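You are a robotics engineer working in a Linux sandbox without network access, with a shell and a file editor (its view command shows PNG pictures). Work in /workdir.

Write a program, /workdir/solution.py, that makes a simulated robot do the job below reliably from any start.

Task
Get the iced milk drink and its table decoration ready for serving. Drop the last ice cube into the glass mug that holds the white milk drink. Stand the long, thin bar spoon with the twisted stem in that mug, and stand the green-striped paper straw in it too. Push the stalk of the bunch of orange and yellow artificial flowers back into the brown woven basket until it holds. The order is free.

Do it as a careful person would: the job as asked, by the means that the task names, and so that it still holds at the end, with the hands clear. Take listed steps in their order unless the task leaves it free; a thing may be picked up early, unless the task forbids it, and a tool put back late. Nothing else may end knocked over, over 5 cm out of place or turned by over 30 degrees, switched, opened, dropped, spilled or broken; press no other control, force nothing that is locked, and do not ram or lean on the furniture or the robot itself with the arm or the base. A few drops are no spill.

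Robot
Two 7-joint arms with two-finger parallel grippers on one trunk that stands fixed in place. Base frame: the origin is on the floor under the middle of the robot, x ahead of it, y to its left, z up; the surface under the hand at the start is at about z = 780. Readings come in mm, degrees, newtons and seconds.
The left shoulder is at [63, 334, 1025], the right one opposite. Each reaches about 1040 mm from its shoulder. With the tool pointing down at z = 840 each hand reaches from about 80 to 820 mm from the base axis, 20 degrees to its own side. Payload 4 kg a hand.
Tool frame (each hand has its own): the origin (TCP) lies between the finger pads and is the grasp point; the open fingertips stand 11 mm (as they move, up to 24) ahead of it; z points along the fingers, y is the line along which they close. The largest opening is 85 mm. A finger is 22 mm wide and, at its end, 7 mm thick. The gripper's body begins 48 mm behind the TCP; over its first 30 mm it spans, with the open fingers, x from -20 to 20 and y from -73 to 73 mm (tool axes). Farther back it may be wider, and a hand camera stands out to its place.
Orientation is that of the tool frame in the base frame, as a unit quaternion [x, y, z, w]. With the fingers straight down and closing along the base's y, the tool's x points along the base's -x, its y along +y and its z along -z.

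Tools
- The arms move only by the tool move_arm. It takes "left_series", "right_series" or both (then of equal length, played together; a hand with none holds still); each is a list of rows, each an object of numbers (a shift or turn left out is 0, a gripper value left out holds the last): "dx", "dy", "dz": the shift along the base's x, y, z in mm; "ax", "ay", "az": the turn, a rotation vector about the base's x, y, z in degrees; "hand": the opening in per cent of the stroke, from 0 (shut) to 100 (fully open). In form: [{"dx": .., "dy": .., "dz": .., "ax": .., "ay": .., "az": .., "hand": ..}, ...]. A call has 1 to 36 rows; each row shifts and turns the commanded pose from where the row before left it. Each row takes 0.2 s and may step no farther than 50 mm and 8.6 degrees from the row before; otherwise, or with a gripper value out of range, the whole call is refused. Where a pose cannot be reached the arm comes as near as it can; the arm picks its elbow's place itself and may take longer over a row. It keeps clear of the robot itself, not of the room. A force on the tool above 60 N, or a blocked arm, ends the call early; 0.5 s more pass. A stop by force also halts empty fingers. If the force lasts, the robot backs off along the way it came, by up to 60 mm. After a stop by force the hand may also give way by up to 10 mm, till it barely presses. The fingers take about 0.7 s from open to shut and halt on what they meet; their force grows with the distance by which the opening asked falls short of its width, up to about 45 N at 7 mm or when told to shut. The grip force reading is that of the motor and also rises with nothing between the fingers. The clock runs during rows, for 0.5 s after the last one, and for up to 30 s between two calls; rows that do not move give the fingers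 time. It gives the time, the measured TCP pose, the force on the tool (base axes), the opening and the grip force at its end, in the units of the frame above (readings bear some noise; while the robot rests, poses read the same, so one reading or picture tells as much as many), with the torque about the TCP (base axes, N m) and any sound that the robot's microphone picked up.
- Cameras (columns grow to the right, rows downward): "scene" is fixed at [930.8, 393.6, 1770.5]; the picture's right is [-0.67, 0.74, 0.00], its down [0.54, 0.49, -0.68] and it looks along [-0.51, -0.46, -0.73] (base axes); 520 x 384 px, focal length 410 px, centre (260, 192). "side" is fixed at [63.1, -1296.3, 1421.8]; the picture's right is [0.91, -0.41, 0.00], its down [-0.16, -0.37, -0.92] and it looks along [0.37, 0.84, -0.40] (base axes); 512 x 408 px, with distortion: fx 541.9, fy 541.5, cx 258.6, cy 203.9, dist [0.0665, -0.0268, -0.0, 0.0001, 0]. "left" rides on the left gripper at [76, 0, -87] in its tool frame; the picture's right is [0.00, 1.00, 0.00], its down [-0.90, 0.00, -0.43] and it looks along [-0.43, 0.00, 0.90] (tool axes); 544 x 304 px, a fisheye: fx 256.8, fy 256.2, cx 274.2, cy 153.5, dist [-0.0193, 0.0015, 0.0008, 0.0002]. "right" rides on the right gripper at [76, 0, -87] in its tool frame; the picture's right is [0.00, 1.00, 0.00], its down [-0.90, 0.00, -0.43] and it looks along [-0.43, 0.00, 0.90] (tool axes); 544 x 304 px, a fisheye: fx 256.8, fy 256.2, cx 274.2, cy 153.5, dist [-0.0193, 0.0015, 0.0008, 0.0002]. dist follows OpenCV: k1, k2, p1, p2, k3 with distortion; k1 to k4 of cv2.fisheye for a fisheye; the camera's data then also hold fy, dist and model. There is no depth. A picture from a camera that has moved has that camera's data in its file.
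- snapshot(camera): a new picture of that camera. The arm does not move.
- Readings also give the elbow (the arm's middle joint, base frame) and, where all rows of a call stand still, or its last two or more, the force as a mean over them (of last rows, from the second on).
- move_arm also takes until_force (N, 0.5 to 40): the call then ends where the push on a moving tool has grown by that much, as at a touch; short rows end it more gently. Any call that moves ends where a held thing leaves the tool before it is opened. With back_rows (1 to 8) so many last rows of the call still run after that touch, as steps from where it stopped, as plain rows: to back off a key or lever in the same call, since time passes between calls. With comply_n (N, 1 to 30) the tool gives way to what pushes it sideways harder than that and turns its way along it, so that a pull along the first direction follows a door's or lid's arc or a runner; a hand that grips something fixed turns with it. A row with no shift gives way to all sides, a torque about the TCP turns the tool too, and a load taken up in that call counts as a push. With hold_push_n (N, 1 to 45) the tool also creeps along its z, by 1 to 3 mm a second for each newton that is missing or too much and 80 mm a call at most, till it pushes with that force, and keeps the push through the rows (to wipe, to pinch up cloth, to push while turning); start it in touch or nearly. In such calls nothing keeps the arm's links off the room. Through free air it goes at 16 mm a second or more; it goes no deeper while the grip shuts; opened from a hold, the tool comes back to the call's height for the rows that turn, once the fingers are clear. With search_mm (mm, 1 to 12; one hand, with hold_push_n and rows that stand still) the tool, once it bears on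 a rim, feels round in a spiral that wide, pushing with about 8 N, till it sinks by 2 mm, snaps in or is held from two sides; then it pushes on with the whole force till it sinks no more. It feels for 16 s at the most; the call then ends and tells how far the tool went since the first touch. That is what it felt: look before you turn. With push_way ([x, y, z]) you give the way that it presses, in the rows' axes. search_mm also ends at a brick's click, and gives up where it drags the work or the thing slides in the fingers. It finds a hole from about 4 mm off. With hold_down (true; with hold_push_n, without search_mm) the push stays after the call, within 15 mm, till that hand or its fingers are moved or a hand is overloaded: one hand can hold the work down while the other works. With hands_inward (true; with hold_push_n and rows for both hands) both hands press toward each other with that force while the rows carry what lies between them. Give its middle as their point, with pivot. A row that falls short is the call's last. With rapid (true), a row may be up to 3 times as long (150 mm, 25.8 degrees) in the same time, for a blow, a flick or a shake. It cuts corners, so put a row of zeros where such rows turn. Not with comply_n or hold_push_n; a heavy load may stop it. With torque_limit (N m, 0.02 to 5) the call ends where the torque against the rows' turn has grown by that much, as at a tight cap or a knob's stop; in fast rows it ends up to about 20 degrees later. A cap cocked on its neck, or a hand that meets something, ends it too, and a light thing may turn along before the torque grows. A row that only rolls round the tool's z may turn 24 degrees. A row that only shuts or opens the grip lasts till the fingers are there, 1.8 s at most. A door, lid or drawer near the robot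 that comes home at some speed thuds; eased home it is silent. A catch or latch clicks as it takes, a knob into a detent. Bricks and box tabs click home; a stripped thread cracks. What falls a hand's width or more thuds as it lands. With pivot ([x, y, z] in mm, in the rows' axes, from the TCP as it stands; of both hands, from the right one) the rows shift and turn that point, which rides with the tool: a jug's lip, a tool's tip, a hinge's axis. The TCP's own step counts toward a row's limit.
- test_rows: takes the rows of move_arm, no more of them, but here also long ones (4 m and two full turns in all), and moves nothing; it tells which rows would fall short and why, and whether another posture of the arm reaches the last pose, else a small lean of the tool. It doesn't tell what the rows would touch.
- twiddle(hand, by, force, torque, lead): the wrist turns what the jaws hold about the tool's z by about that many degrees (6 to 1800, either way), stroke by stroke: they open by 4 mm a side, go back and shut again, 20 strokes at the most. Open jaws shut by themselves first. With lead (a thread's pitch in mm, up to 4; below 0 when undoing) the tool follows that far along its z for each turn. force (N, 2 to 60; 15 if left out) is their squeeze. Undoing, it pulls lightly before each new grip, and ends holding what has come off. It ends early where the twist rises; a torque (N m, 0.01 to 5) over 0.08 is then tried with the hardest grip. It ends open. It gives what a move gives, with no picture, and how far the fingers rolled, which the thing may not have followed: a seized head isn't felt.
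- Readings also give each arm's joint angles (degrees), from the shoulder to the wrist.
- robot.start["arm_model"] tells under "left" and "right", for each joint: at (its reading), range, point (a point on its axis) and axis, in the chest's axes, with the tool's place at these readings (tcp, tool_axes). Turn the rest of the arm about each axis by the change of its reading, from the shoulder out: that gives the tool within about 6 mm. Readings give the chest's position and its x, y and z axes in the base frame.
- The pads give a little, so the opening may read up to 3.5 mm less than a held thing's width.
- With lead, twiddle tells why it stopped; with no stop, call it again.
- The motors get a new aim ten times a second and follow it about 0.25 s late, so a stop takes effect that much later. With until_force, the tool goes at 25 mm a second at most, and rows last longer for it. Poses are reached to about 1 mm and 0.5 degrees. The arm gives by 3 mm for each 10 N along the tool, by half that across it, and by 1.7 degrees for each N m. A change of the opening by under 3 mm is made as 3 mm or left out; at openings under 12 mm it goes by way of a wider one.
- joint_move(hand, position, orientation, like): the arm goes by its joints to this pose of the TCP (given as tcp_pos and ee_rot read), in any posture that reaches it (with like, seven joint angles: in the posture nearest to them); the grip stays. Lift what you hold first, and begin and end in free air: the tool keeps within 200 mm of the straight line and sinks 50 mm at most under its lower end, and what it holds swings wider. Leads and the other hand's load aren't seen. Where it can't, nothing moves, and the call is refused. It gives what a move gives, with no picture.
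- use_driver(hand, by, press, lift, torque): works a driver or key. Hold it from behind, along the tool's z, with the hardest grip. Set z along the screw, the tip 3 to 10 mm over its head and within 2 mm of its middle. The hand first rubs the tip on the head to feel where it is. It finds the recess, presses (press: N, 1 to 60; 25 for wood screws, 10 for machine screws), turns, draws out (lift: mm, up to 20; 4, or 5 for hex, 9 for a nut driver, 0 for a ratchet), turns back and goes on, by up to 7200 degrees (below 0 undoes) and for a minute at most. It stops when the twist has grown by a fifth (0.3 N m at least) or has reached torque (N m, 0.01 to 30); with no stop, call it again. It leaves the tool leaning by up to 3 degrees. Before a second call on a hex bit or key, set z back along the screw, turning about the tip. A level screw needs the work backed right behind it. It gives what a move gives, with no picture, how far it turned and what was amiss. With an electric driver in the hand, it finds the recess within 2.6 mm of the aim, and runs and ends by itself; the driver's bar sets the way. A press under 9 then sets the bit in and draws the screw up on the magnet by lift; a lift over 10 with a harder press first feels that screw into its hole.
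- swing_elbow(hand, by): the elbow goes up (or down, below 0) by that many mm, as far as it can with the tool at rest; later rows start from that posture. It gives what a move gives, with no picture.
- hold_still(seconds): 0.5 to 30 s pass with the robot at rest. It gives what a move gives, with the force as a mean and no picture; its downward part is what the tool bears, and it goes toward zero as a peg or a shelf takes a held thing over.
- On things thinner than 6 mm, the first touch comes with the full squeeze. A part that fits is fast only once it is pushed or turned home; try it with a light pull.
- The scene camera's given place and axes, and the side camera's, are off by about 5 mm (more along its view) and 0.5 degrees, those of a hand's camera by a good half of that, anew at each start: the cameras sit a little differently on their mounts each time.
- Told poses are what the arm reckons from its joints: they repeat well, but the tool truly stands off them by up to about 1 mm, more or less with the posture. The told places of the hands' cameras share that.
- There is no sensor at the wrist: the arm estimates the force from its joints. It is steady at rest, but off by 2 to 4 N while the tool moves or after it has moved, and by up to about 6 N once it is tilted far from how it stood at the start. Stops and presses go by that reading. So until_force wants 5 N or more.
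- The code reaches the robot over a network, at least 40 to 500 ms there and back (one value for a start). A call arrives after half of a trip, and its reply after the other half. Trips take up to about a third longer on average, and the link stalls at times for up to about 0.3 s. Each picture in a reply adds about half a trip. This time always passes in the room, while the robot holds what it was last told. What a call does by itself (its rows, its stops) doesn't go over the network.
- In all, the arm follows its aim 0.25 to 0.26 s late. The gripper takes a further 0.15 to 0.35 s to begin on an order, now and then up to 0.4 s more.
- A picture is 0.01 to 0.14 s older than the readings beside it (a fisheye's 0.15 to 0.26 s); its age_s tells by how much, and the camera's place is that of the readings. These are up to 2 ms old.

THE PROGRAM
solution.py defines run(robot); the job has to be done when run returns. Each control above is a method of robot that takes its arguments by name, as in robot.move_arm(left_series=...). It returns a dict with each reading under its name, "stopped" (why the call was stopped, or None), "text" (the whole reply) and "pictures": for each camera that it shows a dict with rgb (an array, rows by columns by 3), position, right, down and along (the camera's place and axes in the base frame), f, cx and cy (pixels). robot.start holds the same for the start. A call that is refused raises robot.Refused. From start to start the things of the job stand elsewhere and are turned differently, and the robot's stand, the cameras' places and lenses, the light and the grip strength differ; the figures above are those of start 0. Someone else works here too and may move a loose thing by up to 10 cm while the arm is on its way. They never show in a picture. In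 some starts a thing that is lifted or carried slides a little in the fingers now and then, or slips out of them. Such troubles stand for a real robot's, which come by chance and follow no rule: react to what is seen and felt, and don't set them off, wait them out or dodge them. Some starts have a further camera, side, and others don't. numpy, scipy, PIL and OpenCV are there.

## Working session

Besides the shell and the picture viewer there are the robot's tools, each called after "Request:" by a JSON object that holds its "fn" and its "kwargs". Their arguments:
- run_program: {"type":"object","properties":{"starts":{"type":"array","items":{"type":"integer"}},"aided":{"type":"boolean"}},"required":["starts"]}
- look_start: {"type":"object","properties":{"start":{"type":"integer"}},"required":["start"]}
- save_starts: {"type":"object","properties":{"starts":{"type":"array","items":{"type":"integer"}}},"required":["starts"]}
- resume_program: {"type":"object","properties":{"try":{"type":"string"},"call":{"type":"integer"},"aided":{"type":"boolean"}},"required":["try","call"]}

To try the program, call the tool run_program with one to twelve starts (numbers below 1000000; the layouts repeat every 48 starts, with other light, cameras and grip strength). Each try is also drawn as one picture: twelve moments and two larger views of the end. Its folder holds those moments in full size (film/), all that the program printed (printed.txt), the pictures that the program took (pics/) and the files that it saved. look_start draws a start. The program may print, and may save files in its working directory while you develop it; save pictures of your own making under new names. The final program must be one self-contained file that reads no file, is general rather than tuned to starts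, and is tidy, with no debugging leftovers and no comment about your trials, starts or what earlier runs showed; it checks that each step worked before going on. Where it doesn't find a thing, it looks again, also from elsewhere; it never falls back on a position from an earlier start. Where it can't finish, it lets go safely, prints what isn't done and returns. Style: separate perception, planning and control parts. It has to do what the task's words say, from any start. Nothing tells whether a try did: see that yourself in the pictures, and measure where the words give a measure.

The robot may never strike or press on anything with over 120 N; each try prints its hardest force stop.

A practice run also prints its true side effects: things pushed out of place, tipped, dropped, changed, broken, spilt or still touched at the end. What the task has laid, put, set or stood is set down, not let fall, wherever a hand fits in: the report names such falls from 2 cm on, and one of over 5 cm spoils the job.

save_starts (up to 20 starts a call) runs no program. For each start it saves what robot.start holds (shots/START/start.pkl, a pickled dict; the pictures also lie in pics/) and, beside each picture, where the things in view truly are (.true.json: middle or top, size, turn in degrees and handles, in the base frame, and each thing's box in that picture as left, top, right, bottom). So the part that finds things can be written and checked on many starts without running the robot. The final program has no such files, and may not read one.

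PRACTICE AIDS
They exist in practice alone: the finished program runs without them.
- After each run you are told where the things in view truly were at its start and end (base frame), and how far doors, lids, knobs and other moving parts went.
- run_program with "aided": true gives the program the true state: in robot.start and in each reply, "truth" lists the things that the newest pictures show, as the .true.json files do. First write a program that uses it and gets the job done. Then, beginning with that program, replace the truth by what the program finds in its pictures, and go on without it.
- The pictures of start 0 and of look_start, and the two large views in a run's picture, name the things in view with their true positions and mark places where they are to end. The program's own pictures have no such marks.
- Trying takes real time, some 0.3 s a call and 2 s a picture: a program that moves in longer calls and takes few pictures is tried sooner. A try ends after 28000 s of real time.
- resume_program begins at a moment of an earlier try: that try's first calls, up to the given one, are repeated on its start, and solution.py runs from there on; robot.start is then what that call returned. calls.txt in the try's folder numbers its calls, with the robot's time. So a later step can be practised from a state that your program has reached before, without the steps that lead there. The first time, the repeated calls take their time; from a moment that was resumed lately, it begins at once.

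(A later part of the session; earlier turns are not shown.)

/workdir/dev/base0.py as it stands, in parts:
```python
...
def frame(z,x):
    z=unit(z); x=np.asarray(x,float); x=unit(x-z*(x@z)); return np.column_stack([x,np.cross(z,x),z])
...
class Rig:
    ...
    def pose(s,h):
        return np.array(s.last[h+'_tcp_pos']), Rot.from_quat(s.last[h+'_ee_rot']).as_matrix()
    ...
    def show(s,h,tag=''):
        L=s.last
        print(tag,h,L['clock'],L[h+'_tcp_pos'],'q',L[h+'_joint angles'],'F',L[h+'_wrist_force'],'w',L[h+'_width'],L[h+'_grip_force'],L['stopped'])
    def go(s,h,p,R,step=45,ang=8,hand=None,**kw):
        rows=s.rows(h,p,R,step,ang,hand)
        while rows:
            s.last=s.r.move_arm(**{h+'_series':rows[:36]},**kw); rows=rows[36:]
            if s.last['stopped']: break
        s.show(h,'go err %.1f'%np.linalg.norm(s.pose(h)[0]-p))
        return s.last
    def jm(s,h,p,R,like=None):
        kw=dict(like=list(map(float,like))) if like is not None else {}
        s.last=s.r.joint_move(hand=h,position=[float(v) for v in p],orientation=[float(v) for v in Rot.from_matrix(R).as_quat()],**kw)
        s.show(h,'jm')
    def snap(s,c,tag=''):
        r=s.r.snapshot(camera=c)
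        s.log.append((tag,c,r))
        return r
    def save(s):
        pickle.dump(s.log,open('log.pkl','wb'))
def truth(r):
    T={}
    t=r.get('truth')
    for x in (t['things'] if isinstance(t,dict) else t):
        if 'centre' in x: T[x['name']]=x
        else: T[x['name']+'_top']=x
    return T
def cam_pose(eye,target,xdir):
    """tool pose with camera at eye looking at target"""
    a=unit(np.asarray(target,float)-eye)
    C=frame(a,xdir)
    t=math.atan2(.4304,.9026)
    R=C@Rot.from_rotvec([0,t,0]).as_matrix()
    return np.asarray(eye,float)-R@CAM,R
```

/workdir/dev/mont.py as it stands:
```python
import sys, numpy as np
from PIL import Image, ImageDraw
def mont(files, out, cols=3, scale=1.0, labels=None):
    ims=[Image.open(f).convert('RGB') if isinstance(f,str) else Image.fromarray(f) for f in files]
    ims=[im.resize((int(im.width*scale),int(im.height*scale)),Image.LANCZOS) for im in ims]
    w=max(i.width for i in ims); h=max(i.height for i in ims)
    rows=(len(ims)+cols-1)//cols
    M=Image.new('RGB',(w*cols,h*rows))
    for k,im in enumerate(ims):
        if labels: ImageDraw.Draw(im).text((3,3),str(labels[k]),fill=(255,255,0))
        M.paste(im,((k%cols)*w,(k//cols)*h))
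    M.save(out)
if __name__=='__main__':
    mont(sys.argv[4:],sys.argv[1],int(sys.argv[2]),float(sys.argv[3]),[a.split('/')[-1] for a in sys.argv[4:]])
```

View /workdir/tmp/m.png

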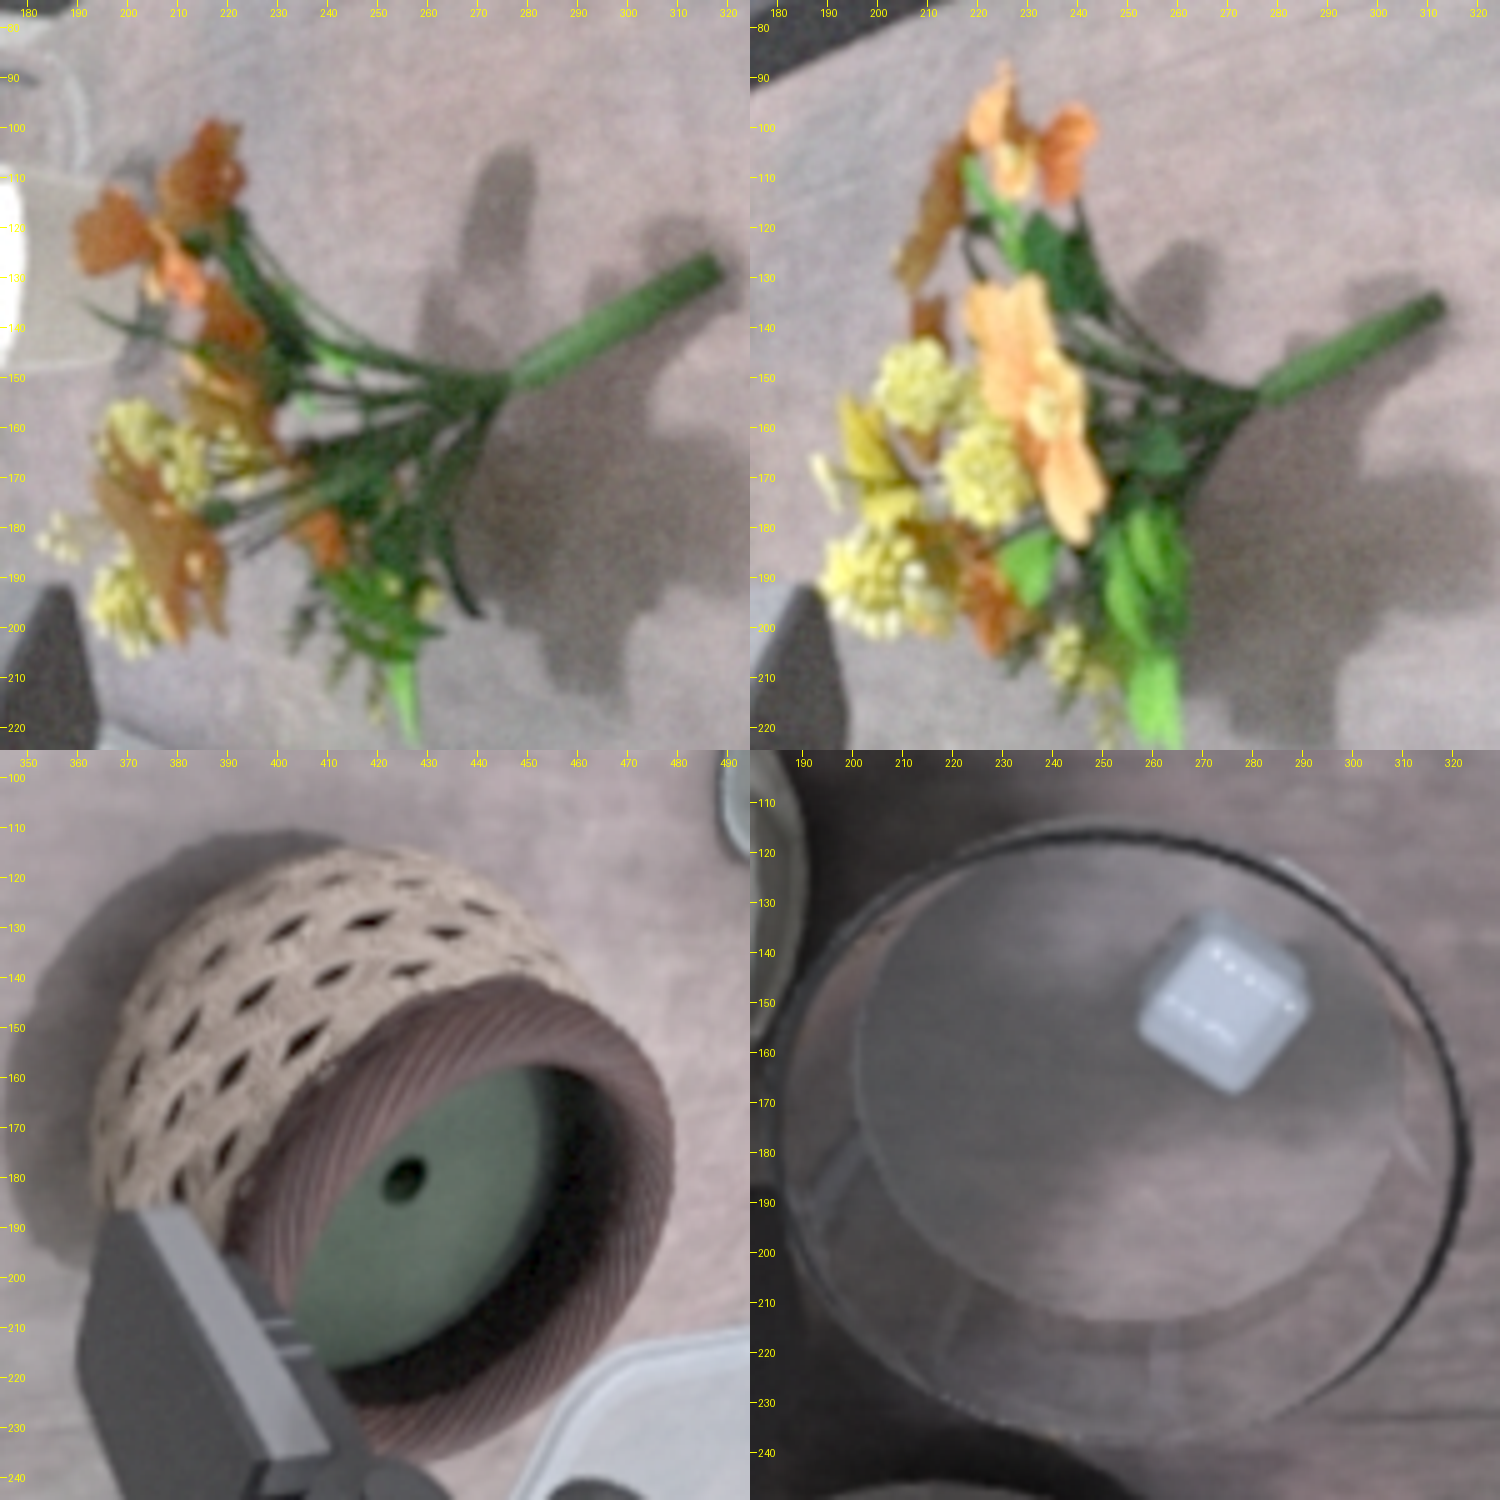

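```bash
cd /workdir; cat > dev/kin.py <<'E'
class Arm:
    def __init__(self, model, chest, axes):
        self.at = np.radians(model["at"])
        self.low, self.high = np.array(model["range"]).T
        self.points = np.array(model["point"] + [model["tcp"]]) @ axes + chest
        w = np.array(model["axis"]) @ axes
        self.axes = w / np.linalg.norm(w, axis=1)[:, None]
        self.tool = (np.array(model["tool_axes"]) @ axes).T
        self.skew = np.array([np.cross(np.eye(3), a) for a in self.axes])

    def chain(self, q):
        q = np.radians(np.atleast_2d(q)) - self.at
        turn = np.eye(3)[None]
        points, axes = [np.tile(self.points[0], (len(q), 1))], []
        for j, k in enumerate(self.skew):
            s, c = np.sin(q[:, j])[:, None, None], np.cos(q[:, j])[:, None, None]
            turn = turn @ (np.eye(3) + s * k + (1 - c) * (k @ k))
            axes.append(turn @ self.axes[j])
            points.append(points[-1] + turn @ (self.points[j + 1] - self.points[j]))
        return np.stack(points, 1), np.stack(axes, 1), turn @ self.tool

    def solve(self, p, R, q, steps=40, margin=6.0, tidy=0.0):
        q = np.array(np.atleast_2d(q), float)
        low, high = self.low + margin, self.high - margin
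        for i in range(steps + 1):
            points, axes, tool = self.chain(q)
            miss = np.hstack([(p - points[:, -1]) / 300, Rot.from_matrix(R @ tool.transpose(0, 2, 1)).as_rotvec()])
            if i == steps:
                break
            J = np.concatenate([np.cross(axes, points[:, -1:] - points[:, :-1]) / 300, axes], 2).transpose(0, 2, 1)
            size = np.linalg.norm(miss, axis=1, keepdims=True)
            inverse = J.transpose(0, 2, 1) @ np.linalg.inv(J @ J.transpose(0, 2, 1) + (1e-4 + 0.05 * size[..., None] ** 2) * np.eye(6))
            step = (inverse @ miss[..., None])[..., 0]
            q = np.clip(q + np.degrees(step), low, high)
        return q, np.linalg.norm(miss, axis=1) < 0.004
E
cat > dev/t1.py <<'E'
exec(open('dev/base0.py').read()); exec(open('dev/kin.py').read())
import re
st=pickle.load(open('shots/0/start.pkl','rb'))
A={h:Arm(st['arm_model'][h],np.array(st['chest position']),np.array(st['chest axes'])) for h in('left','right')}
prev={h:np.array(st[h+'_joint angles']) for h in A}
for l in open('runs/004_start0/printed.txt'):
    m=re.match(r'go err \S+ (\w+) \S+ (\[.*?\]) q (\[.*?\])',l)
    if m:
        h=m[1]; p=np.array(eval(m[2])); q=np.array(eval(m[3]))
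        P,_,R=A[h].chain(q)
        # min-norm tracking
        P0,_,R0=A[h].chain(prev[h]); qq=prev[h]
        rv=Rot.from_matrix(R[0]@R0[0].T).as_rotvec()
        for t in np.linspace(0,1,30): qq,ok=A[h].solve(P0[0,-1]*(1-t)+P[0,-1]*t,Rot.from_rotvec(rv*t).as_matrix()@R0[0],qq,4,0)
        print(h,np.round(P[0,-1]-p,1),np.round(q-prev[h]),np.round(qq[0]-q,1),ok); prev[h]=q
t=time.time(); A['left'].solve(np.array([500,0,900]),frame([0,0,-1],[-1,0,0]),np.random.uniform(-120,120,(100,7))); print(time.time()-t)
E
python3 dev/t1.py
```

```text
left [-0.   0.3 -0.4] [-17. -17.   2.  40.  -2. -23.  18.] [ 1.3 -0.1  1.6  0.  -0.3 -0.   0.3] [ True]
left [ 0.  -0.5 -0.1] [ -2.  27.   2. -14.  -3.  13.   4.] [-0.4  0.  -0.8 -0.   0.4 -0.  -0.4] [ True]
left [ 0.1 -0.   0. ] [-43.   8. -40.   8.   5.  -9.  10.] [ 0.6 -0.4  1.3  0.  -0.7 -0.  -0.3] [False]
left [-0.1  0.2  0.3] [-24.  31. -35.  -4.  16.   6.  -0.] [ 0.  -0.2  0.4  0.  -0.3 -0.1 -0.2] [False]
left [ 0.1  0.1 -0.3] [-24. -35. -25.  49.  12. -42. -35.] [-2.1 -6.2  4.3 -0.  -8.4 -3.5 10.1] [ True]
left [-0.1 -0.3  0.1] [ 56.  27.  54. -77. -22.  66.  35.] [ -3.9   7.2 -23.8  -0.5  15.6  -0.6 -11.8] [False]
left [0.2 0.4 0. ] [-36. -58. -15.  36.  -2. -25.   0.] [ 3.7 -1.   5.2  0.1 -1.3 -0.1 -0.5] [False]
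right [-0.4  0.2  0.1] [ 52. -31.  43. -63.  38.   5.  37.] [ 0.1  0.3  1.7 -0.  -1.6 -0.4  0.2] [ True]
right [-0.4 -0.1 -0.3] [  3. -10.   2.  -4.   4.  -8.   3.] [ 0.   0.1  0.7 -0.  -0.7 -0.1  0.1] [ True]
right [-0.  -0.1 -0.3] [  6.  -2. -24.  -9.  26.   6.   3.] [ -0.4   2.1  23.9   0.1 -23.7  -2.7  -1.2] [False]
right [-0.2  0.4  0.2] [-0.  0. -0.  1. -0.  0. -1.] [ 0.  -0.  -0.1  0.   0.1  0.  -0.3] [False]
right [ 0.6 -0.5 -0.1] [  4.  21.   4.  54. -58.   4. -72.] [-0.5 -3.4 -6.1 -0.   4.1  2.8 -4.1] [False]
right [ 0.1 -0.7 -0.5] [ -1.  -1.   5.  10.  -1. -10.  -1.] [ 0.2 -1.9 -3.  -0.   2.1  1.5 -2.2] [ True]
right [-0.4 -0.1 -0.6] [ 0.  8.  9. -4. -8. -0.  7.] [ -0.3  -5.8 -10.1   0.    6.8   3.7  -7. ] [ True]
right [ 0.  -0.4  0.2] [-23.   0.   8. -15.   7.  14.  38.] [-0.6 -2.  -5.1 -0.   3.  -0.5 -2.7] [False]
right [-0.3  0.3  0.1] [ -4. -11.   5.  26.   7. -27.  -7.] [ 0.   0.1  0.2 -0.  -0.1 -0.1  0.1] [ True]
right [-0.1 -0.3 -0.2] [  4.  12.  -5. -25.  -8.  27.   8.] [-0.  -0.1 -0.2  0.   0.1  0.  -0.1] [ True]
right [-0.  -0.2 -0.1] [-38.  14. -18.  33. -11. -11.   4.] [-0.   0.1  0.1  0.  -0.  -0.   0.1] [ True]
right [-0.2  0.1 -0.1] [  9. -14.  15.  24.  15. -28. -11.] [ 0.   0.1  0.1 -0.  -0.1 -0.1  0.1] [ True]
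right [-0.4 -0.  -0.1] [ -9.  14. -16. -24. -15.  28.  11.] [ 0. -0. -0. -0.  0.  0. -0.] [ True]
0.030559301376342773
```

```bash
cd /workdir; cat >> dev/base0.py <<'E'
def arms(robot):
    st=robot.start
    if 'arm_model' not in st: st=pickle.load(open('/workdir/shots/0/start.pkl','rb'))
    return {h:Arm(st['arm_model'][h],np.array(st['chest position']),np.array(st['chest axes'])) for h in('left','right')}
def best_q(A,p,R,q0,n=200,show=False):
    rng=np.random.default_rng(0)
    S=np.vstack([q0,rng.uniform(A.low+10,A.high-10,(n,7))])
    Q,ok=A.solve(np.asarray(p,float),R,S,50,10)
    Q=Q[ok]
    if not len(Q): return None
    P,_,_=A.chain(Q)
    c=np.abs(Q-q0).max(1)+0.2*np.abs(Q-q0).sum(1)+np.maximum(0,1150-P[:,3,2])*2+5*np.maximum(0,25-np.minimum(Q-A.low,A.high-Q)[:,[0,1,2,4,5,6]]).sum(1)
    return Q[np.argmin(c)]
def jgo(g,A,h,p,R):
    q=best_q(A[h],p,R,np.array(g.last[h+'_joint angles']))
    print('like',None if q is None else np.round(q,1))
    if q is None: return False
    try: g.jm(h,p,R,q); return True
    except g.r.Refused as e: print('REFUSED',e); return False
E
cat > dev/e2.py <<'E'
def run(robot):
    g=Rig(robot); A=arms(robot)
    T=truth(robot.start)
    D=frame([0,0,-1],[-1,0,0])
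    jgo(g,A,'left',[450,100,1080],frame([0,0,-1],[-1,0,0]))
    print(g.last['text'])
    tgt=np.array([440,100,1160])
    p,R=cam_pose(tgt+[0,-330,0],tgt,[0,0,1]); jgo(g,A,'right',p,R); g.snap('right','side open')
    g.last=robot.move_arm(left_series=[{'hand':0}]); g.show('left'); g.snap('right','side shut'); g.snap('left','own shut')
    jgo(g,A,'left',[450,100,1080],frame([0,0,-1],[0,1,0])); g.snap('right','front shut')
    g.last=robot.move_arm(left_series=[{'hand':35}]); g.show('left'); g.snap('right','front 35')
    g.last=robot.move_arm(left_series=[{'hand':100}]); g.show('left'); g.snap('right','front open')
    jgo(g,A,'left',[400,400,1150],frame([0,0,-1],[-1,0,0]))
    m=np.array(T['glass mug_top']['top'])+[0,0,60]
    p,R=cam_pose(m+[0,-230,140],m,[0,0,1]); jgo(g,A,'right',p,R); g.snap('right','mug')
    i=np.array(T['ice cube']['centre']); b=np.array(T['woven flower basket']['centre'])+[0,0,25]
    for k,(eye,t) in enumerate([(b+[-100,0,200],b),(b+[-100,100,200],b),(b+[-100,-100,200],b),(b+[-30,0,230],b+[60,0,0]),(b+[-230,0,130],b),(i+[-230,0,170],i)]):
        p,R=cam_pose(eye,t,[-1,0,0]); jgo(g,A,'right',p,R); g.snap('right','b%d'%k)
    R=frame([.3,0,-1],[-1,0,0])
    jgo(g,A,'right',b+[0,0,120],R)
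    g.last=robot.move_arm(right_series=[{'hand':0}]); g.show('right')
    p=b+[0,10,0]-24*R[:,2]
    g.go('right',p+[0,0,50],R)
    g.go('right',p+[0,0,-30],R,step=3,until_force=6); print(g.last['text']); print('tip',g.pose('right')[0]+24*R[:,2])
    g.go('right',p+[0,0,50],R)
    g.save()
E
cat dev/base0.py dev/kin.py dev/e2.py > solution.py
```

```text
(no output)
```

Request:
{"fn": "run_program", "kwargs": {"starts": [0], "aided": true}}

```text
start 0: the program ran to its end; ended at 56 s after 28 calls; force stops 0; side effects: none; picture: runs/005_start0/film.png
truly, at the start (base frame, mm): ice cube middle [772.0, -374.0, 796.0], turned 143.0 degrees; glass mug middle [364.0, -48.0, 846.0], turned 153.0 degrees; bar spoon middle [327.0, -378.0, 784.0], turned 113.0 degrees; glass mug top [385.0, -59.0, 791.0], turned 153.0 degrees; paper straw middle [485.0, -302.0, 783.0], turned -46.0 degrees; woven flower basket middle [783.0, -237.0, 826.0], turned 39.0 degrees; artificial flower bunch middle [428.0, 204.0, 836.0], turned -138.0 degrees; clear plastic tub middle [650.0, 0.0, 812.0], turned -88.0 degrees; coconut jelly middle [649.0, 0.0, 790.0]
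truly, at the end (base frame, mm): ice cube middle [772.0, -374.0, 796.0], turned 143.0 degrees; glass mug middle [364.0, -48.0, 846.0], turned 153.0 degrees; bar spoon middle [327.0, -378.0, 784.0], turned 113.0 degrees; glass mug top [385.0, -59.0, 791.0], turned 153.0 degrees; paper straw middle [485.0, -302.0, 783.0], turned -46.0 degrees; woven flower basket middle [783.0, -237.0, 826.0], turned 40.0 degrees; glass ice bowl middle [800.0, -395.0, 798.0], turned -90.0 degrees; water bottle middle [1010.0, -270.0, 886.0], turned -60.0 degrees; lid middle [1010.0, -270.0, 990.0], turned -60.0 degrees; spoon middle [620.0, -420.0, 789.0], turned -4.0 degrees; clear plastic tub middle [650.0, 0.0, 812.0], turned -88.0 degrees; coconut jelly middle [649.0, 0.0, 790.0]; cereal bowl middle [950.0, -440.0, 814.0], turned -90.0 degrees; serving spoon middle [650.0, -485.0, 791.0], turned 3.0 degrees; clear tub lid middle [980.0, 30.0, 785.0], turned -92.0 degrees; artificial flower bunch middle [428.0, 204.0, 836.0], turned -138.0 degrees
truly, parts that move: dial turns from 0 (shut) to 355 (open) degrees: 0 at the start, 0 to 0 on the way, 0 at the end
.1  -17.8]
jm left 25.9 [399.8, 400.1, 1149.9] q [-70.9, 24.6, -91.6, 81.3, -154.8, -98.6, -16.7] F [2.2, -1.2, 1.2] w 85.2 0.1 None
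like [111.1 -76.1 127.4 120.2 -24.5  49.8 138. ]
jm right 29.7 [384.7, -210.2, 906.3] q [111.6, -75.5, 128.3, 120.0, -25.5, 50.5, 139.4] F [-1.2, -0.1, -1.7] w 85.2 0.0 None
like None
like None
like None
like None
like [150.8 -40.7 117.3 102.6  78.4  44.2 108.8]
jm right 36.9 [665.5, -236.9, 954.0] q [149.7, -42.4, 114.4, 102.2, 79.5, 46.8, 108.8] F [-1.4, -0.4, 0.7] w 85.2 0.2 None
like [130.2 -50.3 105.8 101.6  74.4  50.3 129.3]
jm right 39.0 [649.9, -374.3, 924.7] q [129.8, -51.1, 104.6, 101.8, 75.6, 51.3, 128.7] F [-3.3, -0.1, -1.7] w 85.2 0.1 None
like [ 27.6  59.8  67.9  44.5 122.3 -81.3  13.4]
jm right 47.0 [783.2, -236.8, 970.6] q [27.8, 60.5, 69.8, 44.1, 120.7, -82.1, 13.4] F [-1.7, 1.3, 1.6] w 85.2 0.1 None
 right 48.5 [783.1, -236.7, 971.1] q [27.8, 60.4, 69.8, 44.0, 120.7, -82.2, 13.4] F [-1.6, 1.4, 1.9] w 0.0 36.0 None
go err 0.4 right 49.5 [775.7, -227.0, 923.8] q [31.5, 62.0, 68.7, 52.9, 119.4, -75.5, 17.1] F [-1.0, 0.9, 1.7] w 0.0 36.5 None
go err 23.6 right 54.6 [776.2, -226.7, 867.6] q [32.5, 65.3, 66.6, 57.7, 117.3, -69.5, 19.9] F [-2.3, 0.8, 1.5] w 0.0 36.1 stopped in row 22 (right hand): the force on the tool changed by as much as was asked; the commanded pose now lies on the row's line, as far along as the tool got
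clock: 54.6
left_tcp_pos: [400.0, 400.0, 1149.8]
left_ee_rot: [0.003, 1.0, 0.003, 0.0]
left_wrist_force: [1.5, -0.4, 0.3]
left_wrist_torque: [-0.1, 0.06, -0.15]
left_width: 85.2
left_grip_force: 0.2
left_joint angles: [-70.8, 24.6, -91.5, 81.3, -154.8, -98.6, -16.6]
left_elbow: [104.9, 493.8, 1410.0]
right_tcp_pos: [776.2, -226.7, 867.6]
right_ee_rot: [0.0, 0.989, 0.002, 0.146]
right_wrist_force: [-2.3, 0.8, 1.5]
right_wrist_torque: [-0.14, -0.14, 0.13]
right_width: 0.0
right_grip_force: 36.1
right_joint angles: [32.5, 65.3, 66.6, 57.7, 117.3, -69.5, 19.9]
right_elbow: [390.2, -130.8, 1195.0]
right joints allow a turn about the tool's z of: [190.0, -180.0]
chest position: [0.0, 0.0, 1024.8]
chest axes: [[1.0, 0.0, 0.0001], [0.0, 1.0, 0.0], [-0.0001, 0.0, 1.0]]
stopped in row 22 (right hand): the force on the tool changed by as much as was asked; the commanded pose now lies on the row's line, as far along as the tool got
tip [ 783.09634925 -226.7         844.61216915]
go err 1.1 right 55.6 [776.3, -228.1, 923.9] q [31.5, 62.0, 68.3, 52.6, 120.5, -75.3, 16.7] F [-4.0, 2.6, -0.8] w 0.0 36.5 None
```

```bash
cd /workdir; grep -E "^(like|jm|REF)" runs/005_start0/printed.txt | head -12; cat > dev/showlog.py <<'E'
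import pickle,sys,glob
sys.path.insert(0,'dev')
from mont import mont
import numpy as np
d=glob.glob(f'runs/{sys.argv[1]}*')[0]
L=pickle.load(open(d+'/log.pkl','rb'))
print([(k,t,c) for k,(t,c,r) in enumerate(L)])
idx=eval(sys.argv[2]); L=[L[i] for i in idx]
g=float(sys.argv[5]) if len(sys.argv)>5 else 1
mont([((r['pictures'][c]['rgb']/255.)**g*255).astype(np.uint8) for t,c,r in L],'tmp/m.png',int(sys.argv[3]),float(sys.argv[4]),[t for t,c,r in L])
E
python3 dev/showlog.py 005 "[0,1,2,3,5,6,7,8]" 2 1.5 0.7
```

```text
like [ 27.4  19.6  -4.3  76.3   1.5  84.2 148.3]
jm left 2.2 [449.9, 100.5, 1079.9] q [26.9, 19.5, -5.0, 76.4, 1.6, 84.1, 148.2] F [0.5, 0.4, 1.6] w 85.2 0.2 None
like [129.  -69.8 120.8 120.  -66.8  67.  155.6]
REFUSED it found no way there; nothing moved
like [  -6.2   32.3  -66.    75.  -150.8  -90.5   34.2]
jm left 18.8 [449.9, 99.8, 1080.3] q [-5.9, 31.8, -65.1, 75.1, -151.3, -90.1, 34.5] F [0.6, 0.4, 0.3] w 0.0 32.3 None
like [ -70.8   25.5  -92.7   81.2 -154.1  -99.1  -17.8]
jm left 25.9 [399.8, 400.1, 1149.9] q [-70.9, 24.6, -91.6, 81.3, -154.8, -98.6, -16.7] F [2.2, -1.2, 1.2] w 85.2 0.1 None
like [111.1 -76.1 127.4 120.2 -24.5  49.8 138. ]
jm right 29.7 [384.7, -210.2, 906.3] q [111.6, -75.5, 128.3, 120.0, -25.5, 50.5, 139.4] F [-1.2, -0.1, -1.7] w 85.2 0.0 None
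like None
like None
[(0, 'side open', 'right'), (1, 'side shut', 'right'), (2, 'own shut', 'left'), (3, 'front shut', 'right'), (4, 'front 35', 'right'), (5, 'front open', 'right'), (6, 'mug', 'right'), (7, 'b0', 'right'), (8, 'b1', 'right'), (9, 'b2', 'right'), (10, 'b3', 'right'), (11, 'b4', 'right'), (12, 'b5', 'right')]
```

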